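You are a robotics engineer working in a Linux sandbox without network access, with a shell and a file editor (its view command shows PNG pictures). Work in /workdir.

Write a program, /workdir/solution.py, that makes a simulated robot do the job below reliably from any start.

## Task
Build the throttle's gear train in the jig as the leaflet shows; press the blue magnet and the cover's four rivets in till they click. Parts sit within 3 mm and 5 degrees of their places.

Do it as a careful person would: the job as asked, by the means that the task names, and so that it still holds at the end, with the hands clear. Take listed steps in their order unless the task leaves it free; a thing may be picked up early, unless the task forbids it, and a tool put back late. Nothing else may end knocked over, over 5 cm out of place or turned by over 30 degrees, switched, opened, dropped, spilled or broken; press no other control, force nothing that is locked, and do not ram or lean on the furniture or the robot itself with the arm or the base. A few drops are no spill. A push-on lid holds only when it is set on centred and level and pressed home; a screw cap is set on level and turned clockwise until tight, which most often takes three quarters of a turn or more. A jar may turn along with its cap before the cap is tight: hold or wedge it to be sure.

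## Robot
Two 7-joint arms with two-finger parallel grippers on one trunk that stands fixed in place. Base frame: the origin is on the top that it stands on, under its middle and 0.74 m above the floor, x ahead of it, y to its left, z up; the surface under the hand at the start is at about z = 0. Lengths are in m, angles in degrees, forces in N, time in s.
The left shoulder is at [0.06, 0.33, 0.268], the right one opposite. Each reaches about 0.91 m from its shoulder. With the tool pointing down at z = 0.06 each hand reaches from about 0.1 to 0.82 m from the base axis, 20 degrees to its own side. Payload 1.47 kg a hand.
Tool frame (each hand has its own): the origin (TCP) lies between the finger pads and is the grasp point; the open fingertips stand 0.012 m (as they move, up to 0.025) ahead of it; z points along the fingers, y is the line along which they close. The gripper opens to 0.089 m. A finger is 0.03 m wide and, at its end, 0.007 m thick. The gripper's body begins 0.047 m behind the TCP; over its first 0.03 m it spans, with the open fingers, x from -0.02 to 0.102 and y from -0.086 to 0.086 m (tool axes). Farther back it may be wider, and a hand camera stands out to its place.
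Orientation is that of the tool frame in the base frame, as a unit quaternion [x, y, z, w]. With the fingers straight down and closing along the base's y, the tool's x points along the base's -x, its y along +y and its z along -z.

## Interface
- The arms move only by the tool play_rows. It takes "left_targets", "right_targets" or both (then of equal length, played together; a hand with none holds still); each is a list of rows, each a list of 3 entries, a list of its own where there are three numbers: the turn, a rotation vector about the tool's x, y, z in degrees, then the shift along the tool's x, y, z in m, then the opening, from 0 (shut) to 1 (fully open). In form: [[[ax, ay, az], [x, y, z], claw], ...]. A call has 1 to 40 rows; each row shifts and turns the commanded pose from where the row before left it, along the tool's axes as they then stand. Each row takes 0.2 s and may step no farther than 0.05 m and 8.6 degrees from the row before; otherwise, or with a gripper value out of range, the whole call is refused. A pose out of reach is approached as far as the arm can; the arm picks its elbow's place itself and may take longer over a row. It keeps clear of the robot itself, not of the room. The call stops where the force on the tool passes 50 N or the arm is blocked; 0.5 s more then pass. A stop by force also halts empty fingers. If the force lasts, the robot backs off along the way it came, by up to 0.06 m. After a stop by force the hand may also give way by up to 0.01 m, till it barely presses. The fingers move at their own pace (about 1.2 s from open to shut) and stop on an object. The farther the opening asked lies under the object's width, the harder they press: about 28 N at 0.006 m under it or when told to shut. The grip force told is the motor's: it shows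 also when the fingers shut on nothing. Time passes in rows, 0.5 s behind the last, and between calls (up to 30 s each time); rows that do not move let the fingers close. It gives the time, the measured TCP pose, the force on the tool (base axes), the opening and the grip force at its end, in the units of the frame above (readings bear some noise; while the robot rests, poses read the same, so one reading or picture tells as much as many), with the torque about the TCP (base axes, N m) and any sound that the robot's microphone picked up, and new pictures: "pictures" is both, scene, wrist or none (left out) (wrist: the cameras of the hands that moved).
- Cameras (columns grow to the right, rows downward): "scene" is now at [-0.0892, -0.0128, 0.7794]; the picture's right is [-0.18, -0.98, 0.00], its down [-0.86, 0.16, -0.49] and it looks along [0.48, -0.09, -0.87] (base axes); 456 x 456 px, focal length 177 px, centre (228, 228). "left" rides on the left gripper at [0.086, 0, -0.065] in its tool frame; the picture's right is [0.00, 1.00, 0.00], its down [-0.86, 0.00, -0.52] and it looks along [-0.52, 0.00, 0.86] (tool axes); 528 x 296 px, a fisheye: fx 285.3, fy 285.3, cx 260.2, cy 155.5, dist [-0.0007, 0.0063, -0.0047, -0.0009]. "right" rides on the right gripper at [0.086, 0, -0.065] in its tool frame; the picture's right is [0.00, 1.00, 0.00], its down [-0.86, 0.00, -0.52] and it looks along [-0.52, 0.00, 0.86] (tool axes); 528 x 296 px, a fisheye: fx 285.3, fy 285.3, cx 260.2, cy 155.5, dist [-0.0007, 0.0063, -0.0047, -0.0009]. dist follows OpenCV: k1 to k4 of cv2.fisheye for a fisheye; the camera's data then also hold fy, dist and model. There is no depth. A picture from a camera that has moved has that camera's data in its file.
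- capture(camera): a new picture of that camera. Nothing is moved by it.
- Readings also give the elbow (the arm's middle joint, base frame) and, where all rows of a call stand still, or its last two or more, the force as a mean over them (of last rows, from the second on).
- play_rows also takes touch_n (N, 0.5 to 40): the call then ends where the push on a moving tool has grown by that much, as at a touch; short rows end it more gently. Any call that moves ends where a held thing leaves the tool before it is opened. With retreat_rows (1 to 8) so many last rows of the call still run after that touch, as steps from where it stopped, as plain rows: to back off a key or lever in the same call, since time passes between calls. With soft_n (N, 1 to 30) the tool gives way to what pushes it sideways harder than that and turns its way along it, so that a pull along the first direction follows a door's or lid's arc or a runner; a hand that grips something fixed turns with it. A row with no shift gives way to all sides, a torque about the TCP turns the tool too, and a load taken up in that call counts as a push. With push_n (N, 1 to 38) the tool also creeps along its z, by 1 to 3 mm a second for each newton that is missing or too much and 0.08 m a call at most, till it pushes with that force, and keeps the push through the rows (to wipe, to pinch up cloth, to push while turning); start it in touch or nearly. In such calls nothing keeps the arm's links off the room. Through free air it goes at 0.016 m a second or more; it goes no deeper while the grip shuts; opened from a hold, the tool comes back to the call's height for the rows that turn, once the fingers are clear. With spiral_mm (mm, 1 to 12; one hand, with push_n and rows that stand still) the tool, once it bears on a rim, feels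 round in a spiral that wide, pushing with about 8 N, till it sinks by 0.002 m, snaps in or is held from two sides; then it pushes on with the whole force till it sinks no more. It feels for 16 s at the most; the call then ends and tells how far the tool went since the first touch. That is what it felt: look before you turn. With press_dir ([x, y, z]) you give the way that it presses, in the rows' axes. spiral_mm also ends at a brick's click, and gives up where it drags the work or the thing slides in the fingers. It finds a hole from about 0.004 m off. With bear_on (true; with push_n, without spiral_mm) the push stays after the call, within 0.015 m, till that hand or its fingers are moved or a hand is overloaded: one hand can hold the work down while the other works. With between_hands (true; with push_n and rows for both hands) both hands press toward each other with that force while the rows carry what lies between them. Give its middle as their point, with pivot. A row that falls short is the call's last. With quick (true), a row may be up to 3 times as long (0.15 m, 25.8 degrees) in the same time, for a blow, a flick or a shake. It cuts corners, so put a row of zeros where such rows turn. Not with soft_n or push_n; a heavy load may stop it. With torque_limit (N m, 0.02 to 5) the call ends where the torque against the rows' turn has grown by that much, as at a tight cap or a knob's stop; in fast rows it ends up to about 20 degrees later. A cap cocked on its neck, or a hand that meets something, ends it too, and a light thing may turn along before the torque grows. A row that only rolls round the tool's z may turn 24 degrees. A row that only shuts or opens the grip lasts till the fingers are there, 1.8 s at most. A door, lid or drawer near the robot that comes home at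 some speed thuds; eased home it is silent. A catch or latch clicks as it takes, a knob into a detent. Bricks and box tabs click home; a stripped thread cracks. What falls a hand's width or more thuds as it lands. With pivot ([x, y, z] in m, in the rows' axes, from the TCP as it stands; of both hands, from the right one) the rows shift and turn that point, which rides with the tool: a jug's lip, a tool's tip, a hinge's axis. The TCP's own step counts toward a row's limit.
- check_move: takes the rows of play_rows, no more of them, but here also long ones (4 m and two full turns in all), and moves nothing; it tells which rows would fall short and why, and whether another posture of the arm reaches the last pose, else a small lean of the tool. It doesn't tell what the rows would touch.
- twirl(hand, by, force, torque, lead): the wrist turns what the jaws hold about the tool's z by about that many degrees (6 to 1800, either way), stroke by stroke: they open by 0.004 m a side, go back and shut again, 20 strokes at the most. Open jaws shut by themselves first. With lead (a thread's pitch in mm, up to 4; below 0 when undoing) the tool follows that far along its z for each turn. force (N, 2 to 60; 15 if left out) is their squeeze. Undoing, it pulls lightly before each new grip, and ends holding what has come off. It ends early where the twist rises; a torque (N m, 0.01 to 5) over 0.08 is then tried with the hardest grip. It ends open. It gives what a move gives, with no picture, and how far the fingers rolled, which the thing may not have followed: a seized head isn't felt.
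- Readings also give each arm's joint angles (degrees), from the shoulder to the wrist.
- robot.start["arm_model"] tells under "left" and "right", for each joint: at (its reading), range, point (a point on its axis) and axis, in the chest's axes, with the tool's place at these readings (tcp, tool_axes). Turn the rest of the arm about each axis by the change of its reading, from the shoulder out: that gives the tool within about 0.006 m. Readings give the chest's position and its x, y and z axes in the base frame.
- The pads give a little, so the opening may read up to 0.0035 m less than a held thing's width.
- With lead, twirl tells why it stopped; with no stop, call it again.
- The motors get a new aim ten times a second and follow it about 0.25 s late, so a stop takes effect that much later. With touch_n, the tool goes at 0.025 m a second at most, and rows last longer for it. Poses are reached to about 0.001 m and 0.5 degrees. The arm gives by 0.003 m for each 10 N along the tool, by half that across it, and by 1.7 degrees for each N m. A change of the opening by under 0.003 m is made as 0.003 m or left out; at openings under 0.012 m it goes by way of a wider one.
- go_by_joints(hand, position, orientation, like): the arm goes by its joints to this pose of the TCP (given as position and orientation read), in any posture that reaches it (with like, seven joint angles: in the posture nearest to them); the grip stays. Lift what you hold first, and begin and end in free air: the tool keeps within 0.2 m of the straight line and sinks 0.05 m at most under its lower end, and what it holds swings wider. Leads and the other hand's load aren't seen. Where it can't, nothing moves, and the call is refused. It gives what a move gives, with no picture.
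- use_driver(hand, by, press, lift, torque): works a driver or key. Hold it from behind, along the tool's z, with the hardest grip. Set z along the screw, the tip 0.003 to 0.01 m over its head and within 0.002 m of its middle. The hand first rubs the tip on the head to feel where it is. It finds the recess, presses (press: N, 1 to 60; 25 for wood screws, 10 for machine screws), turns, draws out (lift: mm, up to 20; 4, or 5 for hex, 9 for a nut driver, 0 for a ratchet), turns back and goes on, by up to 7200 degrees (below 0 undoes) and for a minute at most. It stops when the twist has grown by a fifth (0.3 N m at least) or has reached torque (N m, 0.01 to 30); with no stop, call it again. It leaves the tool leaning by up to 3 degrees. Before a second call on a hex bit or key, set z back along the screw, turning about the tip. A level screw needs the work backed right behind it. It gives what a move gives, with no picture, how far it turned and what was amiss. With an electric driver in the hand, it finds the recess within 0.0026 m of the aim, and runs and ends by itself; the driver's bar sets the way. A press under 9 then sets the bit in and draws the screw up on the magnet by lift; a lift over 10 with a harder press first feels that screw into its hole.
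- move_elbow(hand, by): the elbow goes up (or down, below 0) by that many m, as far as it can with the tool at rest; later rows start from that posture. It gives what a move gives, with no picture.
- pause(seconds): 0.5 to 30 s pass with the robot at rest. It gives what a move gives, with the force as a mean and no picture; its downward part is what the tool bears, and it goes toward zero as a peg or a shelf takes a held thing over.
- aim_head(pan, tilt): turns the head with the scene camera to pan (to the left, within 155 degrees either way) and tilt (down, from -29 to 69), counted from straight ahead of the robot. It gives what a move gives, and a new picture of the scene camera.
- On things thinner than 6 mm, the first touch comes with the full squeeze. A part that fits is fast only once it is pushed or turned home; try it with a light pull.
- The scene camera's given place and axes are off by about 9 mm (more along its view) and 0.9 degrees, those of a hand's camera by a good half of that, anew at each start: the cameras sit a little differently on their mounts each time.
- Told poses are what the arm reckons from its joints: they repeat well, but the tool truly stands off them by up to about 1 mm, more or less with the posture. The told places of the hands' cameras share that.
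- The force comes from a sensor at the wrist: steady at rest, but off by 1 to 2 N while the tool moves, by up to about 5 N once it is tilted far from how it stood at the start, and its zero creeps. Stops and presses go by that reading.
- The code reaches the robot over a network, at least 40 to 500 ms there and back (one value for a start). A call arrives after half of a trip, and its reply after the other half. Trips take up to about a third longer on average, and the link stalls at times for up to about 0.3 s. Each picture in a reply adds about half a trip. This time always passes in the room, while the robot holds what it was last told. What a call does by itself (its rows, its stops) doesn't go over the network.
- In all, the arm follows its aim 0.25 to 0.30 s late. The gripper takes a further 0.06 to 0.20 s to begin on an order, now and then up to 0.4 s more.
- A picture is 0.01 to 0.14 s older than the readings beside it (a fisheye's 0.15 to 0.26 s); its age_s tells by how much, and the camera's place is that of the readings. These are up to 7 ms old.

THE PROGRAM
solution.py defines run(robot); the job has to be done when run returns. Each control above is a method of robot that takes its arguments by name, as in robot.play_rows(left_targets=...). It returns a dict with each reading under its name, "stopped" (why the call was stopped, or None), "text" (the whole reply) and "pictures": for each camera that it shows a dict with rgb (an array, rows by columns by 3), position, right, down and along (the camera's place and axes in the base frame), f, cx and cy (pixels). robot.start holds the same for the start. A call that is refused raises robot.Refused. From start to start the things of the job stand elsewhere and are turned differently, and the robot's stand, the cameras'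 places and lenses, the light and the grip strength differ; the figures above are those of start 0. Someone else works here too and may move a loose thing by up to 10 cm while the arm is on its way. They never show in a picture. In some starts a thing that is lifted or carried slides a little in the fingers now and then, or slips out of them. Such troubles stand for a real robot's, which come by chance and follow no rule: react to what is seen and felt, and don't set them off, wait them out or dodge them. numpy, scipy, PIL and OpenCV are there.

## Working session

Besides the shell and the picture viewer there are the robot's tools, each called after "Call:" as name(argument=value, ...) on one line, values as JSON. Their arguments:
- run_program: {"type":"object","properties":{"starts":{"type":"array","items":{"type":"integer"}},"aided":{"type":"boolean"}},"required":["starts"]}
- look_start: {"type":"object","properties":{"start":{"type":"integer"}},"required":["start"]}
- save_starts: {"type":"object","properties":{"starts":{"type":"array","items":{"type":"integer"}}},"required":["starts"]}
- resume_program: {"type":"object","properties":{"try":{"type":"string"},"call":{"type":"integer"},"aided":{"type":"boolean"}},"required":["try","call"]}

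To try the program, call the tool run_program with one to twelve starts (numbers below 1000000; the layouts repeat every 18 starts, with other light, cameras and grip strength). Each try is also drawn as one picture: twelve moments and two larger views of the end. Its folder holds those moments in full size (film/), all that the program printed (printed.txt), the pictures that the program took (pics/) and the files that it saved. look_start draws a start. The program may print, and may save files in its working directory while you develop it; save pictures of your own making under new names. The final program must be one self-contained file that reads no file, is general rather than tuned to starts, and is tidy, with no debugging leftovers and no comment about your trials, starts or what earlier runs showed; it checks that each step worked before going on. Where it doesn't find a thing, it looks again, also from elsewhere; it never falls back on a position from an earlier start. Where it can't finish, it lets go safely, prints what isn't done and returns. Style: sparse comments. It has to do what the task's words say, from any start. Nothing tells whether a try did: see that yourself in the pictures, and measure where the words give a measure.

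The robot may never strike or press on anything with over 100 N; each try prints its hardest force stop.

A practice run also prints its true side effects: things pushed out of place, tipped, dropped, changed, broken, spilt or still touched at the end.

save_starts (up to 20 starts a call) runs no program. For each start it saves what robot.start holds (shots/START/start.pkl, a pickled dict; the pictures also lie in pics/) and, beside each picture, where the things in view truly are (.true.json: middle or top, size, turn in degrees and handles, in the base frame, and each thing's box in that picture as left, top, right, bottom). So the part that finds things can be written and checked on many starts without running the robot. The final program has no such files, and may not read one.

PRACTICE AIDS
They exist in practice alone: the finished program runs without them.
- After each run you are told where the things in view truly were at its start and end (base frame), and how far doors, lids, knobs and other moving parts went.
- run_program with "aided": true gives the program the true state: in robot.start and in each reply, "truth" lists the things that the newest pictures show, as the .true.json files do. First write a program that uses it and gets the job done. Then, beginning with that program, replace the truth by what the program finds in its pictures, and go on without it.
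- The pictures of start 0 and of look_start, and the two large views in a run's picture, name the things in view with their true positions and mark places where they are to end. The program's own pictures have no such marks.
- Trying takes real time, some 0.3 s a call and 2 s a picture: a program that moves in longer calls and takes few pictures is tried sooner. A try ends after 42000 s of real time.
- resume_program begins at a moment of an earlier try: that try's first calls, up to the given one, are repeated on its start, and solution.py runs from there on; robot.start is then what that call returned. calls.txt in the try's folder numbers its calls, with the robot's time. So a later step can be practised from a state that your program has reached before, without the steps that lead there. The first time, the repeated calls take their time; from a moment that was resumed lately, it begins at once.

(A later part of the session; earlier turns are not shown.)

```bash
cd /workdir && cat src/h_handling.py
```

```text
# ---------------------------------------------------------------- taking and putting

def see_racked(axle, view, near, reach):
    """Finds the dark gap between the axle and its holder; a hole that is dark all through is empty."""
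    out = ring((0, 0, 0), 1, 32)[1]
    front = out[out @ unit((view.eye - near) * [1, 1, 0]) > -0.2]
    spots = plane_grid(flat(*near[:2], z=HOLDER_TOP * MM), reach, reach, 0.25 * MM).reshape(-1, 1, 3)
    inner, gap, outer = (view.sample(view.light, spots + front * r * MM).mean(1) for r in (1.2, 3.4, 5.2))
    score = 0.3 * inner + 0.7 * outer - gap
    k = score.argmax()
    note('racked', round(score[k], 2), round(inner[k] - outer[k], 2), versus(CELL[0], axle, flat(*spots[k, 0, :2], z=AXLE_STAND[2])))
    if score[k] > 0.12 and inner[k] > outer[k] - 0.9:
        axle.pose, axle.racked = flat(*spots[k, 0, :2], z=AXLE_STAND[2]), True
    elif axle.racked:
        axle.lose(near)


def measure(cell, part, views):
    """Fits the part to close pictures, at its place or else where it shows; gives the worse likeness and the pose."""
    spot, floor = part.pose @ part.middle, part.lowest(part.pose)
    raised = floor > 8 * MM and distance(cell.supports(), spot[None])[0] < 0.03
    score, pose = locate(cell, part, views, spot, floor=floor * raised)
    if score < 0.87:
        score, pose = max((score, pose), search(cell, part, views), key=lambda pair: pair[0])
    sightings = [Sighting(cell, view, part, pose) for view in views]
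    return min([score] + [likeness([s], pose) for s in sightings if s.share > 0.4]), pose


def inspect(cell, part):
    """Measures a loose part from close by and from two sides."""
    for _ in range(4):
        if part.name == 'axle' and (part.racked or part.missing):
            stand = cell.jig @ AXLE_STAND
            see_racked(part, cell.look_at(stand + UP * 0.014, 0.17, (31, 22, 40), without=[part]), stand, 0.011)
        find_lost(cell, part)
        if part.racked:
            return
        spot, away = part.pose @ part.middle, 0.17 if part.profile else 0.22
        views = []
        for slants in ((0, 20, 35), (40, 25, 52, 10)):
            try:
                views.append(cell.look_at(spot, away, slants, avoid=[view.eye for view in views], without=[part]))
            except Trouble as trouble:
                print(f'{part.name}: {trouble}')
        score, pose = measure(cell, part, views) if views else (0, part.pose)
        note('inspect', part.name, round(score, 2), versus(cell, part, pose))
        if score > 0.55:
            part.pose = levelled(pose) if part.profile else pose
            review(cell, views[-1])
            unsought = any(other.missing and not other.sought for other in cell.parts)
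            if not unsought and norm(pose @ part.middle - spot) < 0.02:
                return
        else:
            part.lose(spot)
            part.decoys += (spot,)
    raise Trouble(f'the {part.name} could not be measured')


def holds(arm):
    return arm.held is not None and abs(arm.width - arm.held.width) < 2.8 * MM


def check_hold(arm):
    if arm.held and not holds(arm):
        raise Trouble(f'the {arm.held.name} is not between the fingers')


def see_held(cell, arm, view):
    """Measures how far the part has slid between the pads, along a way that was down and that the camera can see."""
    part, grasp = arm.held, arm.held.grasp
    sight = unit(grasp @ part.middle - CAMERA.p)
    way = min(unit(np.array([part.down, view.tool.R.T @ -UP]) * [1, 0, 1]), key=lambda way: abs(way @ sight))
    sightings = [Sighting(cell, view, part, view.tool @ grasp, 0.016)]

    def vary(slide):
        return view.tool @ grasp.moved(way * slide * MM)

    start = max((0, 3, 6, 10), key=lambda slide: likeness(sightings, vary(slide)) - 0.003 * slide)
    pose = fit(sightings, lambda x: vary(start + x[0]), [3])
    new, score = view.tool.inv() @ pose, likeness(sightings, pose)
    note('held', view.name, part.name, round(score, 2), round(sightings[0].share, 2), np.round((new.p - grasp.p) / MM, 1), round(abs(way @ sight), 2), 'TRUE', slid(cell, arm))
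    if sightings[0].share > 0.3 and score > 0.7 and abs(way @ sight) < 0.85 and norm(new.p - grasp.p) > 1.8 * MM:
        part.grasp = new


def steep(view, point):
    """Tells whether the camera looks down enough to judge how far along the bench the point is."""
    return angle(view.eye - point, UP) < 57


def see_loose(cell, part, view):
    """Checks that the part still lies where it was measured, and measures it anew from the hand's posture."""
    sighting, rough = Sighting(cell, view, part, part.pose, 0.012), part.pose
    middle = rough @ part.middle
    pose = fit([sighting], lambda x: nudged(part, rough, *x), [1.5, 1.5, 1])
    score, shift = likeness([sighting], pose), pose @ part.middle - middle
    note('hover', part.name, round(score, 2), round(sighting.share, 2), np.round(shift / MM, 2), versus(cell, part, pose), steep(view, middle))
    if sighting.share < 0.3:
        return
    if score < 0.5:
        part.lose(middle)
        raise Trouble(f'the {part.name} is no longer where it was')
    if not steep(view, middle):
        ahead = unit((middle - view.eye) * [1, 1, 0])
        pose = rough.moved(shift - ahead * (shift @ ahead) * (abs(shift @ ahead) < 0.012))
    if score > 0.75 or norm(pose.p - rough.p) > 6 * MM:
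        part.pose = pose
    if norm(part.pose @ part.middle - middle) > 6 * MM:
        raise Trouble(f'the {part.name} has moved')


def lift(cell, arm, straight=False):
    """Lifts the hand and what it holds, aslant where something is in the way above."""
    start, sides = arm.aim, np.zeros((3, 3))
    if not straight:
        sides = np.vstack([sides[0], ring(sides[0], 0.045, 12)[0]])
        q, strain = arm.chain.solve([start.moved(side + UP * HOVER) for side in sides], [arm.joints] * len(sides), 16)
        scores = 0.02 * (np.isfinite(strain) & (cell.arm_room(arm, q) > 0)) + 2 * MM * ~sides.any(1)
        for k, side in enumerate(sides):
            shifts = np.linspace(UP * 0.01, side + UP * HOVER, 6)[1:]
            room = cell.tool_room(arm, [start.moved(shift) for shift in shifts])
            scores[k] += 2 * min(room.min(), 4 * MM) + min(room[-1], 8 * MM)
        sides = sides[np.argsort(-scores)[:3]]
    for side in sides:
        if side.any():
            note('aslant', np.round(side / MM))
            arm.line(start.moved(UP * 0.01), 0.005, touch_n=10)
        if not arm.line(start.moved(side + UP * HOVER), 0.005, touch_n=10)['stopped']:
            return
        check_hold(arm)
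        arm.line(start.moved(UP * 0.003), 0.005, touch_n=6)
    raise Trouble('the hand is caught under something')


def take(cell, part, plan):
    arm, grip, pick = plan.pick.arm, plan.grip, plan.pick
    part.failures += ((arm.hand, grip.name),)
    if abs(arm.width - pick.opening) > 2 * MM:
        arm.grip(pick.opening)
    cell.travel(arm, pick.posture)
    if part.racked:
        see_racked(part, cell.look(arm), part.pose.p, 0.005)
        if part.missing:
            raise Trouble('the axle is no longer in its holder')
    else:
        see_loose(cell, part, cell.look(arm))
    source = part.pose @ flat(0, 0, plan.spin)
    tool = source @ grip.tool
    arm.settle(tool.moved(pick.way * 0.035), MM)
    thin = grip.width < 0.01
    low = thin and (source @ part.middle)[2] < 0.01
    tool = tool.moved(UP * 0.002 * low)
    if arm.line(tool, 0.004, touch_n=6)['stopped']:
        raise Trouble('the fingers met something')
    arm.settle(tool, 0.4 * MM if thin else 0.9 * MM, 2)
    if low:  # so thin a part is only held with the fingertips right down on the bench
        arm.line(arm.aim.moved(-UP * 0.007), 0.001, touch_n=3)
    arm.grip(max(0.0, grip.width - 8 * MM))
    grasp = arm.pose.inv() @ source
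    part.grasp = Pose(grasp.p * [1, 0, 1] + grip.tool.inv().p * [0, 1, 0], grip.tool.R.T)
    arm.held, part.pose, part.width, part.down = part, None, grip.width, tool.R.T @ -UP
    check_hold(arm)
    see_gripped(cell, arm)
    lift(cell, arm, part.racked)
    part.racked = False
    check_hold(arm)
    part.failures = part.failures[:-1]


def see_gripped(cell, arm):
    """Measures where along the pads the part lies; one that is far off is left where it is."""
    part, view = arm.held, cell.look(arm)
    believed = view.tool @ part.grasp
    along = unit(np.cross(view.tool.R[:, 1], UP))
    sightings = [Sighting(cell, view, part, believed, 0.018)]
    start = max(range(-15, 16, 3), key=lambda x: likeness(sightings, believed.moved(along * x * MM)) - 0.003 * abs(x))
    pose = fit(sightings, lambda x: believed.moved(along * (start + x[0]) * MM), [30])
    off, score = (pose.p - believed.p) @ along, likeness(sightings, pose)
    note('gripped', view.name, part.name, round(score, 2), round(sightings[0].share, 2), np.round(view.tool.R.T @ along * off / MM, 1), 'TRUE', slid(cell, arm))
    if part.name != 'axle' and score > 0.7 and abs(off) > 2.5 * MM and steep(view, believed @ part.middle):
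        part.grasp = view.tool.inv() @ pose
        if abs(off) > 5 * MM:
            let_go(arm, wider(part.width, 4))
            raise Trouble(f'the {part.name} was not gripped as meant')


def see_jig(cell, arm, view):
    """The jig's pose as this picture has it, which cancels the arm's own error in this posture."""
    fitted = [part for part in cell.parts if part.fitted]
    screens = [solid for part in fitted for solid in part.prisms()]
    screens += placed(view.tool, [(frame, size + mm(2, 2, 2, 0)) for frame, size in finger_prisms(view.width)])
    if arm.held:
        screens += placed(view.tool @ arm.held.grasp, arm.held.shape)
    holes = JIG_HOLES[:6 - min(len(fitted), 2)]

    def vary(x):
        return arm.jig @ flat(x[0] * MM, x[1] * MM, x[3], x[2] * MM)

    def residuals(x):
        return np.r_[((view.project(vary(x) @ points) - uv) * normal).sum(1) * 0.6, x / [2, 2, 0.7, 0.4]]

    x = np.zeros(4)
    for reach in (5, 2):
        points, uv, normal = hole_edges(view, vary(x), holes, reach, lambda p: ~hidden(screens, view.eye, p))
        if len(points) < 20:
            return arm.jig
        x = least_squares(residuals, x, loss='soft_l1', f_scale=0.3).x
    note('jig', len(points), np.round(x, 2), round(float(np.median(np.abs(residuals(x)))) / 0.6, 2))
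    return vary(x)


def seats(cell, part, jig):
    """The poses in which the part may be let go in the jig, and the height of the way down to them."""
    spots, entry, release, _ = SEATS[part.name]
    taken = [other.seat for other in cell.parts if other.name == part.name and other.fitted]
    return ([(jig @ Pose(mm(*spot, release)) @ flat(0, 0, spin), 0) for spot in spots if spot not in taken
             for spin in (SPINS if part.profile else [0])], (entry - release + 14) * MM)


def carry(cell, arm, targets, rise):
    """Brings the held part over the best of the targets; gives that target and the opening for letting go."""
    part = arm.held
    found = put_stations(cell, part, part.grasp.inv(), part.width, targets, rise, [arm], least=-1.5 * MM)
    if not found:
        raise Trouble(f'the {part.name} cannot be put down in this grip')
    cell.travel(arm, found[0].posture)
    check_hold(arm)
    return targets[found[0].index][0], found[0].opening


def let_go(arm, opening):
    part = arm.held
    part.pose, part.grasp, arm.held = arm.pose @ part.grasp, None, None
    arm.grip(opening)


def insert(cell, arm):
    """Lowers the held part into its place in the jig, feeling for the way in where it bears on a rim."""
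    part = arm.held
    _, entry, release, home = SEATS[part.name]
    seat, opening = carry(cell, arm, *seats(cell, part, arm.jig))
    seat = arm.jig.inv() @ seat

    def tool_at(height):
        return jig @ seat.moved(mm(0, 0, height - release)) @ part.grasp.inv()

    def foot():
        return (jig.inv() @ (arm.pose @ part.grasp.p))[2] / MM

    for _ in range(2):
        view = cell.look(arm)
        jig = see_jig(cell, arm, view) if part.name != 'rivet' else arm.jig
        see_held(cell, arm, view)
        arm.settle(tool_at(entry + 12))
        if part.name != 'axle' and not arm.line(tool_at(entry + 4), 0.004, touch_n=4)['stopped']:
            arm.settle(tool_at(entry + 4))
        clicks = cell.clicks
        arm.line(tool_at(release if release > home + 1 else home - 6), 0.0015, touch_n=4)
        note('down', part.name, np.round((jig.inv() @ (arm.pose @ part.grasp.p) - seat.p) / MM, 1))
        for _ in range(2):
            check_hold(arm)
            before = foot()
            if before > release + 2:
                arm.play([arm.row()] * 3, push_n=8, spiral_mm=5, press_dir=(arm.pose.R.T @ -UP).tolist())
                arm.aim = arm.pose
                note('spiral', part.name, np.round((jig.inv() @ (arm.pose @ part.grasp.p) - seat.p) / MM, 1))
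            if entry - 5 > before > foot() - 1 > before - 2:
                break
        cell.look(arm); note('in', 'TRUE', slid(cell, arm))
        check_hold(arm)
        if foot() < max(release + 2.5, entry - 5):
            break
        arm.line(arm.aim.moved(UP * (entry + 14 - foot()) * MM), 0.005)
    else:
        raise Trouble(f'the {part.name} did not go in')
    let_go(arm, opening)
    set_in(arm, part, jig, seat)
    part.clicked = cell.clicks > clicks
    lift(cell, arm, straight=True)
    see_seated(cell, part, cell.look(arm))


def set_in(arm, part, jig, seat):
    """Takes the part to be in that seat, which is then checked by touch."""
    spots, _, release, home = SEATS[part.name]
    part.seat = min(spots, key=lambda spot: norm(mm(*spot) - seat.p[:2]))
    part.pose = jig @ seat.moved(mm(0, 0, home - release))
    part.hand, part.fitted, part.clicked = arm.hand, True, False


def see_seated(cell, part, view):
    """Checks in the picture that the part stands in its place, if it shows against the jig."""
    sighting = Sighting(cell, view, part, part.pose, 0.014)
    score = max(likeness([sighting], part.pose.moved(UP * high * MM)) for high in range(-2, 15, 2))
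    note('seated', part.name, round(score, 2), round(sighting.share, 2), truth_in_jig(cell, part.name))
    if sighting.share > 0.5 and score < 0.45:
        part.lose(part.pose @ part.middle)
        raise Trouble(f'the {part.name} is not to be seen in its place')


def lay(cell, arm, targets):
    """Puts the held part down on the bench."""
    part = arm.held
    target, opening = carry(cell, arm, targets, HOVER)
    see_held(cell, arm, cell.look(arm))
    tool = target @ part.grasp.inv()
    arm.settle(tool.moved(UP * 0.015), MM)
    arm.line(tool.moved(-UP * 0.002), 0.002, touch_n=4)
    let_go(arm, opening)
    lift(cell, arm, straight=True)


def plan_roll(cell, part):
    """How to roll a lying part away from what it lies against: (station, the hand's stroke, the part's shift)."""
    z0, z1, radius, _ = max(part.profile, key=lambda section: (section[2], section[1] - section[0]))
    centre, across = part.pose @ mm(0, 0, (z0 + z1) / 2), unit(np.cross(UP, part.pose.axis))
    around = cell.solids([part]) + cell.bases()
    side = max(across, -across, key=lambda way: distance(around, centre + way * mm(5, 10, 20, 30)[:, None]).sum())
    level, corners = np.cross(UP, side), oblong(0, 0, tip_reach(0) / MM, 15, 6.5)
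    options = []
    for skew, slope, lean, yaw in product((-25, 0, 25), (-20, -10, 0, 15), range(-45, 46, 15), range(0, 360, 90)):
        tilt = turn(level, slope)
        edge, normal = tilt @ turn(UP, skew) @ side, tilt @ UP
        R = tilt @ turn(UP, skew) @ turn(side, lean) @ tool_axes(heading(side) + yaw)
        tips, half = corners @ R.T, 5 if yaw % 180 else 13
        middle = tips[tips @ normal < (tips @ normal).min() + 1e-5].mean(0)
        for behind in (-8, -3, 2):
            roll = min(behind + half, 8 if skew else 14) * MM
            touch = centre + normal * radius * MM + level * roll * (edge @ level) / 2
            if roll > 3 * MM:
                cost = (lean / 50) ** 2 + (slope / 20) ** 2 + abs(skew) / 50 + (0.014 - roll) * 300
                tool = Pose(touch - edge * behind * MM - middle, R)
                options.append((cost, tool, roll * (side + tilt @ side), roll * side))
    room = cell.hand_room([tool.moved(stroke) for _, tool, stroke, _ in options], 0.0, [part])
    options = [option for option, gap in zip(options, room) if gap > 2 * MM]
    found = stations(cell, part, [option[1] for option in options], [option[0] for option in options],
                     0.0, [0.0], HOVER, cell.arms.values(), aslant=True)
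    return found and (found[0], *options[found[0].index][2:])


def roll_clear(cell, part):
    """Rolls a lying part into the open under the shut fingertips."""
    found = part.profile and abs(part.pose.axis[2]) < 0.45 and plan_roll(cell, part)
    if not found:
        return False
    station, stroke, shift = found
    arm, tool = station.arm, station.tool
    note('roll', part.name, arm.hand, np.round(stroke / MM), np.round(tool.axis, 2))
    arm.grip(0)
    cell.travel(arm, station.posture)
    arm.settle(tool.moved(station.way * 0.012), MM)
    if arm.line(tool.moved(-station.way * 0.006), 0.0015, touch_n=3)['stopped']:
        arm.line(arm.aim.moved(stroke), 0.002, push_n=4, press_dir=(arm.pose.R.T @ -UP).tolist())
        part.pose = part.pose.moved(shift)
    arm.aim = arm.pose
    arm.line(arm.aim.moved(UP * 0.005), 0.0004)
    lift(cell, arm)
    return True


def press(cell, part):
    """Feels that the part is down in its place; a snap fit is pushed on, harder step by step till it clicks."""
    width, level = mm(*FACES.get(part.name, (0, part.height)))
    top = part.pose @ np.r_[part.middle[:2], level] + cell.jig.R @ mm(2.2 * np.sign(part.seat[0]), 0, 0)
    tools = [Pose(top + UP * (tip_reach(width) + MM), tool_axes(heading(cell.jig.R[:, 0]) + yaw)) for yaw in SPINS]
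    found = stations(cell, part, tools, np.zeros(len(tools)), width, [width], 0.04, cell.arms.values(), least=0.5 * MM)
    if not found:
        raise Trouble(f'the {part.name} cannot be reached to press it')
    station = min(found, key=lambda station: station.cost + 2 * (station.arm.hand != part.hand))
    arm, tool = station.arm, station.tool

    def high():
        return (arm.pose.p - tool.p)[2] + MM

    arm.grip(width)
    cell.travel(arm, station.posture)
    if not arm.line(tool.moved(UP * 0.018), 0.005, touch_n=4)['stopped']:
        arm.settle(tool.moved(UP * 0.018), MM)
    rest, clicks = arm.force, cell.clicks
    arm.line(tool.moved(-UP * 0.006), 0.0015, touch_n=4)
    note('press touch', part.name, np.round((arm.pose.p - tool.p) / MM + UP, 1))
    there, hardest = -3 * MM < high() < 12 * MM, 44 if part.name in SNAPS and not part.clicked else 10
    for _ in range(20 if there and (part.name in SNAPS or high() > 1.5 * MM) else 0):
        push = arm.force - rest
        if cell.clicks > clicks or push[2] > hardest or norm(arm.force) > 46:
            break
        if arm.line(arm.aim.moved(MM * (push * [0.3, 0.3, 0] - 2.5 * UP)))['stopped']:
            break
    proud = high()
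    note('press end', np.round((arm.pose.p - tool.p) / MM + UP, 1), arm.force - rest, cell.clicks - clicks)
    arm.line(tool.moved(UP * 0.04), 0.01)
    cell.look(arm); note('pressed', truth_in_jig(cell, part.name))
    part.clicked |= cell.clicks > clicks
    if proud < -3 * MM:
        part.lose(top)
        raise Trouble(f'the {part.name} is not in its place')
    if proud > 2.5 * MM and not part.clicked:
        part.pose, part.fitted = part.pose.moved(UP * proud), False
        raise Trouble(f'the {part.name} stands too high')
    if part.name in SNAPS and not part.clicked:
        raise Trouble(f'the {part.name} did not click')
```

```bash
cd /workdir && cat sm.py dev.sh build.sh devlog.py devdrop.py devstate.py devtruth.py /tmp/dropcfg.py; ls runs | tail -20
```

```text
# sm.py run : the notable lines of a run's logs
import sys, glob, re
for d in sorted(glob.glob(f'/workdir/runs/{sys.argv[1]}*'), key=lambda d:int(d.split('start')[1])):
    print('==', d.split('/')[-1]); n=''; last=None; rep=0
    for l in open(d+'/log.txt'):
        l=l.rstrip(); show=False
        if not l.startswith('#'):
            if l.startswith('REFUSED'): continue
            n=l.split()[0]
            if 'thud' in l or 'passed 50' in l or 'blocked' in l: l=l[:60]+' ... '+l[l.find(' g '):][:150]; show=True
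        else:
            w=l.split()[1]
            nums=lambda s:[float(x) for x in re.findall(r'-?\d+\.?\d*', s)]
            if w=='racked': show='-v' in sys.argv or 'err' not in l or max(map(abs,nums(l.split('err')[1])[:2]))>2.5
            elif w in ('held','in','gripped'):
                t=l.split('TRUE')[1]; v=nums(t)
                show=len(v)<5 or max(map(abs,v[:3]))>2.2 or abs(v[3]-v[4])>3.5 or (w!='in' and max(map(abs,nums(l.split('[')[1].split(']')[0])))>2.2)
            elif w in ('inspect','hover'):
                if 'err' in l:
                    v=nums(l.split('err')[1]); show=max(map(abs,v[:3]))>2.5 or abs(v[3]-v[4])>5 or float(l.split()[3])<0.6
                else: show=True
            elif w=='seated' or w=='pressed': show='-v' in sys.argv
            elif w=='press': show='-v' in sys.argv
            elif w in ('STATE','jig','down','spiral','plan'): show='-v' in sys.argv
            else: show=True
        if show:
            if l==last: rep+=1; continue
            if rep: print(f'     (x{rep+1})'); rep=0
            print(n, l[:170]); last=l
    print('   end', n)
#!/bin/bash
# dev.sh [run/s_NNN.pkl]: dev build, optionally resuming from a saved state
if [ -n "$1" ]; then echo "RESUME = '$1'" > /tmp/res.py; ./build.sh devlog.py devtruth.py devstate.py /tmp/res.py devresume.py; else ./build.sh devlog.py devtruth.py devstate.py; fi
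#!/bin/bash
cd /workdir; (for f in src/*.py; do cat $f; echo; echo; done; [ -n "$1" ] && cat "$@") | python3 -c "import sys;print(sys.stdin.read().rstrip())" > solution.py; python3 -m py_compile solution.py
import pickle, sys, time
_log = open('log.txt', 'w')
_call = Arm.call
_N = [0]; _T0 = time.time()
_print = print
def print(*a):
    _print(*a); _print(f'#', *a, file=_log, flush=True)
def note(*a):
    _print(f'#', *a, file=_log, flush=True)
def _r(v, n=1): return np.round(np.array(v, float), n).tolist()
def _logged(self, control, **kw):
    t0 = time.process_time()
    try: rep = _call(self, control, **kw)
    except Exception as e:
        _print('REFUSED', control, e, kw.get('like'), file=_log, flush=True); raise
    _N[0] += 1
    who = sys._getframe(1); names = []
    while who and len(names) < 4:
        if who.f_code.co_name not in ('play', '_look', '_logged'): names.append(who.f_code.co_name)
        who = who.f_back
    opts = {k: (_r(v, 2) if k == 'press_dir' else v) for k, v in kw.items() if k not in ('hand', 'position', 'orientation', 'camera', 'like') and not k.endswith('targets')}
    rows = kw.get(self.hand + '_targets')
    extra = [l for l in rep['text'].split('\n') if not l.startswith(('stops so far', 't:', 'left_', 'right_', 'chest', 'head pan', 'pictures', 'left joints', 'right joints'))]
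    _print(_N[0], f"t{self.readings['t']} c{t0:.0f} r{time.time()-_T0:.0f}", self.hand[0], '<'.join(names), len(rows) if rows else '', opts or '', 'p', _r(self.pose.p*1e3), 'F', _r(self.force), 'w', round(self.width*1e3, 1), 'g', rep.get(self.hand+'_grip_force'), ('J' + str(np.round(self.joints).astype(int))) if control == 'go_by_joints' else '', ' | '.join(extra).replace('the force on the tool changed by as much as was asked; the commanded pose now lies on the row\'s line, as far along as the tool got', 'TOUCH'), file=_log, flush=True)
    if control == 'go_by_joints' and np.abs(self.joints - kw['like']).max() > 8 and abs(self.joints[1]) > 6: note('OTHER POSTURE', np.round(kw['like']), np.round(self.joints))
    return rep
Arm.call = _logged
_look0 = Arm.look
def _look(self):
    view = _look0(self)
    f = sys._getframe(1)
    while f.f_code.co_name in ('look', 'look_at'): f = f.f_back
    who = f.f_code.co_name
    view.name = f'v_{_N[0]:03d}_{who}'
    pickle.dump(dict(rgb=view.rgb, focal=view.focal, centre=view.centre, dist=view.dist, told=(view.told.p, view.told.R), tool=(view.tool.p, view.tool.R), width=view.width, mount=view.mount.copy(), hand=self.hand, truth=self.readings.get('truth')), open(view.name + '.pkl', 'wb'))
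    return view
Arm.look = _look
_seen = {}
def print(*a):
    key = ' '.join(map(str, a)); _seen[key] = _seen.get(key, 0) + 1
    if _seen[key] <= 2: _print(*a)
    _print(f'#', *a, file=_log, flush=True)
# dev only: lets chosen parts fall once on their way to the jig
import random
_carry0 = carry
_dropped = set()
def carry(cell, arm, targets, rise):
    part = arm.held
    rnd = random.Random(hash(round(float(cell.jig.p[0]) * 1e5)) + cell.parts.index(part) + DROP_SEED)
    if id(part) not in _dropped and part.name in DROP_NAMES and rnd.random() < DROP_P:
        _dropped.add(id(part))
        found = put_stations(cell, part, part.grasp.inv(), part.width, targets, rise, [arm], least=-1.5 * MM)
        if found:
            cell.park(cell.other(arm))
            stops = cell.route(arm, found[0].posture)
            if stops:
                f = rnd.random() * len(stops); k = int(f)
                for q in stops[:k]: arm.swing_to(q)
                q = arm.joints + (stops[k] - arm.joints) * (f - k)
                if np.abs(q - arm.joints).max() > 1: arm.swing_to(q)
                keep = arm.opening
                arm.grip(min(FULL_OPEN, part.width + 0.008)); arm.grip(keep)
                note('DROP', part.name, np.round(cell.jig.inv() @ arm.pose.p / MM))
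                check_hold(arm)
    return _carry0(cell, arm, targets, rise)
_TR = {}
def versus(cell, part, pose):
    c = pose @ (part.middle if part.profile else mm(0, 25.3, 34.5))
    T = [t for t in cell.readings.get('truth') or [] if TRUE_NAMES.get(t['name']) == part.name]
    if not T: return f'at {np.round(c / MM, 1)} tilt {angle(pose.axis, UP):.0f}'
    t = min(T, key=lambda t: norm(np.array(t['centre']) - c))
    return f"err {np.round((c - t['centre']) / MM, 1)} tilt {angle(pose.axis, UP):.0f}/{t['tilt']} yaw {heading(pose.axis if abs(pose.axis[2]) < 0.99 else pose.R[:, 0]):.0f}/{t['yaw']}"
def truth_in_jig(cell, name):
    return [(np.round(cell.jig.inv() @ np.array(t['centre']) / MM, 1).tolist(), t['tilt'], t['yaw']) for t in cell.readings.get('truth') or [] if TRUE_NAMES.get(t['name']) == name]
def _enc(o):
    if isinstance(o, Pose): return ('Pose', o.p, o.R)
    if isinstance(o, (list, tuple)): return type(o)(_enc(v) for v in o)
    if isinstance(o, dict): return {k: _enc(v) for k, v in o.items()}
    return o
def _dec(o):
    if isinstance(o, tuple) and len(o) == 3 and isinstance(o[0], str) and o[0] == 'Pose': return Pose(o[1], o[2])
    if isinstance(o, (list, tuple)): return type(o)(_dec(v) for v in o)
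    if isinstance(o, dict): return {k: _dec(v) for k, v in o.items()}
    return o
_KEYS = ('pose', 'grasp', 'fitted', 'failures', 'racked', 'last_seen', 'clicked', 'hand', 'seat', 'width', 'down', 'sought', 'decoys', 'relaid')
def save_state(cell, label):
    d = dict(jig=cell.jig, fixtures=cell.fixtures, arms={h: dict(mount=a.mount, offset=a.offset, jig=a.jig, aim=a.aim, opening=a.opening, parking=a.parking, held=cell.parts.index(a.held) if a.held else None) for h, a in cell.arms.items()},
             parts=[(p.name, {k: getattr(p, k) for k in _KEYS if hasattr(p, k)}) for p in cell.parts], n=_N[0])
    pickle.dump(_enc(d), open(f's_{_N[0]:03d}.pkl', 'wb')); note('STATE', _N[0], label)
def load_state(robot, path):
    d = _dec(pickle.load(open(path, 'rb'))); cell = Cell(robot); cell.jig, cell.fixtures = d['jig'], d['fixtures']; _N[0] = d['n']
    for name, attrs in d['parts']:
        p = Cover() if name == 'cover' else Part(name); p.__dict__.update(attrs); cell.parts.append(p)
    for h, a in d['arms'].items():
        cell.arms[h].correct(a.pop('offset', np.zeros(3))); cell.arms[h].__dict__.update(a); cell.arms[h].held = None if a['held'] is None else cell.parts[a['held']]
    return cell
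def slid(cell, arm):
    """truth against the believed grasp, in tool axes"""
    part = arm.held; pose = arm.pose @ part.grasp
    c = pose @ (part.middle if part.profile else mm(0, 25.3, 34.5))
    T = [t for t in cell.readings.get('truth') or [] if TRUE_NAMES.get(t['name']) == part.name]
    if not T: return None
    t = min(T, key=lambda t: norm(np.array(t['centre']) - c))
    return f"{np.round(arm.pose.R.T @ (t['centre'] - c) / MM, 1)} tilt {t['tilt']}/{angle(pose.axis, UP):.0f}"
TRUE_NAMES = {'drive motor': 'motor', 'idler axle': 'axle', 'coil spring': 'spring', 'throttle gear': 'gear', 'idler gear': 'idler', 'gear cover': 'cover', 'magnet rotor': 'magnet', 'push rivet': 'rivet'}
def true_pose(t):
    c = np.array(t['centre']); n = TRUE_NAMES.get(t['name'])
    if n is None: return flat(c[0], c[1], t['yaw'] + 90)
    if n == 'cover': return flat(c[0], c[1], t['yaw'] + 90, c[2] - 0.0345) @ flat(0, -0.0253)
    h = PROFILES[n][-1][1] * MM
    return Pose(c, turn(UP, t['yaw']) @ turn([0, 1, 0], t['tilt'])) @ Pose([0, 0, -h / 2])
CELL = [None]
_cinit = Cell.__init__
def _cell_init(self, robot): _cinit(self, robot); CELL[0] = self
Cell.__init__ = _cell_init
DROP_SEED=11; DROP_P=0.55; DROP_NAMES=('motor','axle','spring','gear','magnet','idler','cover','rivet')
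037_start69
037_start71
038_start73
038_start74
038_start75
038_start76
038_start77
038_start78
042_start1016
042_start1025
042_start1027
042_start1028
042_start1033
042_start1059
043_start1000
043_start1003
043_start1014
043_start1018
043_start1043
043_start1050
```

```bash
cd /workdir && cat off.py final.py; ls runs/043_start1014 | head -50; wc -l runs/043_start1014/*.txt
```

```text
# offline helpers: load the program's code and saved views
import pickle, glob, sys, numpy as np, cv2
exec(compile(''.join(open(f).read() + '\n' for f in sorted(glob.glob('/workdir/src/*.py'))), 'prog', 'exec'))
np.set_printoptions(precision=2, suppress=True, linewidth=160)
class Fake:
    class Refused(Exception): pass
    def __init__(s, n): s.start = pickle.load(open(f'/workdir/shots/{n % 18}/start.pkl', 'rb'))
def set_joints(arm, q):
    arm.readings[f'{arm.hand}_joint angles'] = list(q); p = arm.chain.pose(np.array(q, float))
    arm.readings[f'{arm.hand}_position'] = p.p; arm.readings[f'{arm.hand}_orientation'] = Rot.from_matrix(p.R).as_quat(); arm.aim = p
def load(f, mount=None):
    d = pickle.load(open(f, 'rb'))
    if 'told' in d:
        R = d['told'][1]
        pic = dict(rgb=d['rgb'], f=d['focal'][0], fy=d['focal'][1], cx=d['centre'][0], cy=d['centre'][1], dist=d['dist'], position=d['told'][0], right=R[:, 0], down=R[:, 1], along=R[:, 2])
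        v = View(pic, d['mount'] if mount is None else mount, Pose(*d['tool']), d['width']); v.truth = d.get('truth'); v.hand = d['hand']
    else:
        v = View(d, np.zeros(6) if mount is None else mount); v.tool = v.told @ CAMERA.inv(); v.width = FULL_OPEN
    v.name = f.split('/')[-1][:-4]
    return v
def zoom(view, centre, half, sc, curves=(), gamma=1.0, pix=(), label=None, rgb=None):
    u, v = view.project(np.array(centre))
    M = np.array([[-1/sc, 0, u+half], [0, -1/sc, v+half]]); n = int(2*half*sc)
    im = cv2.warpAffine(view.rgb if rgb is None else rgb, M, (n, n), flags=cv2.INTER_CUBIC | cv2.WARP_INVERSE_MAP)
    im = (255*(im/255.)**gamma).astype(np.uint8)[..., ::-1].copy()
    for uvs, col in [(view.project(P), (0, 255, 0)) for P in curves] + [(p, (255, 0, 255)) for p in pix]:
        for a in np.stack([(u+half-uvs[:, 0])*sc, (v+half-uvs[:, 1])*sc], -1): cv2.circle(im, (int(a[0]*16), int(a[1]*16)), 13, col, -1, cv2.LINE_AA, 4)
    if label: cv2.putText(im, label, (3, 14), 0, 0.45, (0, 255, 255), 1)
    return im
def grid(ims, cols, out='/workdir/v/m.png'):
    H = max(i.shape[0] for i in ims); W = max(i.shape[1] for i in ims)
    ims = [np.pad(i, ((0, H-i.shape[0]), (0, W-i.shape[1]), (0, 0))) for i in ims]
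    while len(ims) % cols: ims.append(ims[0]*0)
    cv2.imwrite(out, np.vstack([np.hstack(ims[i:i+cols]) for i in range(0, len(ims), cols)]))
exec(open('/workdir/devtruth.py').read())
def dataset(run, pat='*'):
    cal = pickle.load(open(f'/workdir/runs/{run}/cal.pkl', 'rb'))
    views = []
    for f in sorted(glob.glob(f'/workdir/runs/{run}/v_{pat}.pkl')):
        v = load(f); v.mount = cal['mount'][v.hand]; views.append(v)
    return cal, views
RUNS = [f'011_start{n}' for n in (108, 112, 118, 119, 121, 122)]
def make(n): return Cover() if n == 'cover' else Part(n)
def true_cell(run, cal, truth=None):
    cell = Cell(Fake(int(run.split('start')[1]))); cell.jig = Pose(*cal['jig']['right'])
    cell.fixtures = dict(jig=placed(cell.jig, JIG), racks=placed(cell.jig, HOLDER + RACK), sign=placed(cell.jig, SIGN_FRAME))
    for t in truth or cal['truth']:
        if t['name'] in TRUE_NAMES:
            p = make(TRUE_NAMES[t['name']]); p.pose = true_pose(t); p.c = np.array(t['centre']); p.t = t; cell.parts.append(p)
        else: cell.fixtures['leaflet'] = placed(true_pose(t), LEAFLET); cell.leaflet = true_pose(t)
    return cell
_N = [0]
exec(open('/workdir/devstate.py').read())
def state(run, n): 
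    d = glob.glob(f'/workdir/runs/{run}*')[-1]
    return load_state(Fake(int(d.split('start')[1])), f'{d}/s_{n:03d}.pkl')
def vw(run, n): return load(glob.glob(f'/workdir/runs/{run}*/v_{n:03d}_*.pkl')[-1])
def note(*a): print(*a)
def layout(n):
    """a cell with the true first poses of layout n"""
    if n == 6: d = '/workdir/runs/024_start0'
    ds = [d for d in sorted(glob.glob('/workdir/runs/0*_start*')) if int(d.split('start')[1]) % 18 == n and glob.glob(d + '/s_0[0-7]*.pkl') and glob.glob(d + '/v_*survey.pkl')]
    d = ds[-1]; f = sorted(glob.glob(d + '/s_*.pkl'))[0]
    cell = load_state(Fake(n), f); T = []
    for g in sorted(glob.glob(d + '/v_*.pkl')):
        if int(g.split('/v_')[1][:3]) > int(f[-7:-4]): break
        for t in pickle.load(open(g, 'rb'))['truth'] or []:
            if t['name'] in TRUE_NAMES and not any(u['name'] == t['name'] and norm(np.array(u['centre']) - t['centre']) < 0.008 for u in T): T.append(t)
    for p in cell.parts:
        p.surveyed = p.pose
        ts = [t for t in T if TRUE_NAMES[t['name']] == p.name]
        if p.name == 'axle' or not ts: continue
        t = min(ts, key=lambda t: norm(np.array(t['centre']) - p.pose @ p.middle)) if p.pose is not None else ts[0]
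        T.remove(t); p.pose = true_pose(t); p.t = t
        if 5 < t['tilt'] < 175 and p.surveyed is not None: p.pose = p.surveyed.moved(t['centre'] - p.surveyed @ p.middle)
        if p.name == 'rivet' and abs(t['tilt'] - 90) < 2 or t['tilt'] < 2: p.pose = p.pose.moved(-UP * p.lowest(p.pose) * (abs(p.lowest(p.pose)) < 0.002))
        if p.profile: p.pose = levelled(p.pose)
    for arm in cell.arms.values(): set_joints(arm, cell.parking(arm))
    cell.run = d
    return cell
def plan_view(cell, mark=(), sc=0.55):
    """top view, x up"""
    im = np.full((int(800*sc), int(1300*sc), 3), 255, np.uint8)
    def px(P): return np.stack([(0.65 - P[:, 1]) * 1e3 * sc, (0.7 - P[:, 0]) * 1e3 * sc], -1).astype(np.int32)
    around = np.round(ring((0, 0, 0), 1, 16)[1], 9)
    def draw(prisms, col):
        for frame, size in prisms:
            rim = np.sign(around) * size[:3] + around * size[3]
            cv2.polylines(im, [cv2.convexHull(px(frame @ np.vstack([rim + UP * size[2], rim - UP * size[2]])))], True, col, 1, cv2.LINE_AA)
    for k, v in cell.fixtures.items():
        if k != 'sign': draw(v, (150, 150, 150))
    draw(MAST + cell.bases(21), (0, 0, 0))
    for p in cell.parts:
        if p.pose is not None: draw(p.prisms(), dict(rivet=(0, 0, 255), gear=(0, 140, 255), magnet=(255, 0, 0), spring=(0, 200, 200), motor=(0, 160, 0)).get(p.name, (90, 60, 90)))
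    return im
def why(cell, part):
    for g in grips(part, part.pose):
        tools = [part.pose @ flat(0, 0, s) @ g.tool for s in g.spins]
        rooms = np.array([cell.hand_room([t.moved(UP * r) for t in tools], wider(g.width, 2.5), [part]) for r in (0, 0.012, 0.028, 0.045)]) * 1e3
        out = []
        for j in np.argsort(-rooms.min(0))[:3]:
            if rooms[:, j].min() > -3:
                o = []
                for arm in cell.arms.values():
                    q, c = arm.chain.postures([tools[j]]); ok = np.isfinite(c[0])
                    o.append(f'{arm.hand[0]}:' + (f'{c[0].min():.1f}/{cell.arm_room(arm, q[0][ok]).max() * 1e3:.0f}' if ok.any() else '-'))
                out.append(f'{g.spins[j]} {np.round(rooms[:, j]).astype(int)} ' + ' '.join(o))
        if out: print('  ', g.name, round(g.cost, 1), ' | '.join(out))
def nearest(cell, x, y): return min(cell.parts, key=lambda p: norm((cell.jig.inv() @ (p.pose @ p.middle))[:2] - mm(x, y)))
# builds the clean solution.py from src
import glob, re, ast, sys
out=[]
for f in sorted(glob.glob('/workdir/src/*.py')):
    lines=[l for l in open(f).read().strip().split('\n') if not re.match(r'\s*(note\(|save_state\(|cell\.look\(arm\); note\()',l)]
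    out.append('\n'.join(lines))
s='\n\n\n'.join(out)+'\n'
open('/workdir/solution.py','w').write(s)
tree=ast.parse(s)
for w in ('note','versus','slid','truth','CELL','save_state'):
    assert not re.search(r'\b'+w+r'\b\s*[(\[]',s), w
for i,l in enumerate(s.split('\n'),1):
    if len(l)>120: print('long',i,len(l),l.strip()[:60])
names=[n.name for n in ast.walk(tree) if isinstance(n,(ast.FunctionDef,ast.ClassDef))]+[t.id for n in tree.body if isinstance(n,ast.Assign) for x in n.targets for t in ast.walk(x) if isinstance(t,ast.Name)]
for n in names:
    if len(re.findall(r'\b'+n+r'\b',s))<2 and not n.startswith('__') and n!='run': print('unused',n)
for fn in ast.walk(tree):
    if isinstance(fn,ast.FunctionDef):
        st={n.id for n in ast.walk(fn) if isinstance(n,ast.Name) and isinstance(n.ctx,ast.Store)}|{a.arg for a in fn.args.args}
        ld={n.id for n in ast.walk(fn) if isinstance(n,ast.Name) and isinstance(n.ctx,ast.Load)}
        for n in st-ld-{'_','self'}: print('unused local',fn.name,n)
print(len(s.split('\n')),'lines')
calls.txt
film
film.png
log.txt
pics
printed.txt
s_057.pkl
s_077.pkl
s_119.pkl
s_166.pkl
s_218.pkl
s_273.pkl
s_312.pkl
s_398.pkl
s_446.pkl
s_477.pkl
s_519.pkl
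s_564.pkl
s_571.pkl
s_616.pkl
s_674.pkl
s_699.pkl
s_720.pkl
s_734.pkl
s_774.pkl
s_796.pkl
solution.py
v_004_calibrate_hand.pkl
v_006_calibrate_hand.pkl
v_008_calibrate_hand.pkl
v_010_calibrate_hand.pkl
v_012_calibrate_hand.pkl
v_014_calibrate_hand.pkl
v_016_calibrate_hand.pkl
v_027_calibrate_hand.pkl
v_029_calibrate_hand.pkl
v_031_calibrate_hand.pkl
v_033_calibrate_hand.pkl
v_035_calibrate_hand.pkl
v_037_calibrate_hand.pkl
v_039_calibrate_hand.pkl
v_047_survey.pkl
v_049_survey.pkl
v_051_survey.pkl
v_053_survey.pkl
v_055_survey.pkl
v_057_survey.pkl
v_060_inspect.pkl
v_065_inspect.pkl
v_068_take.pkl
   814 runs/043_start1014/calls.txt
  1064 runs/043_start1014/log.txt
    43 runs/043_start1014/printed.txt
  1921 total
```

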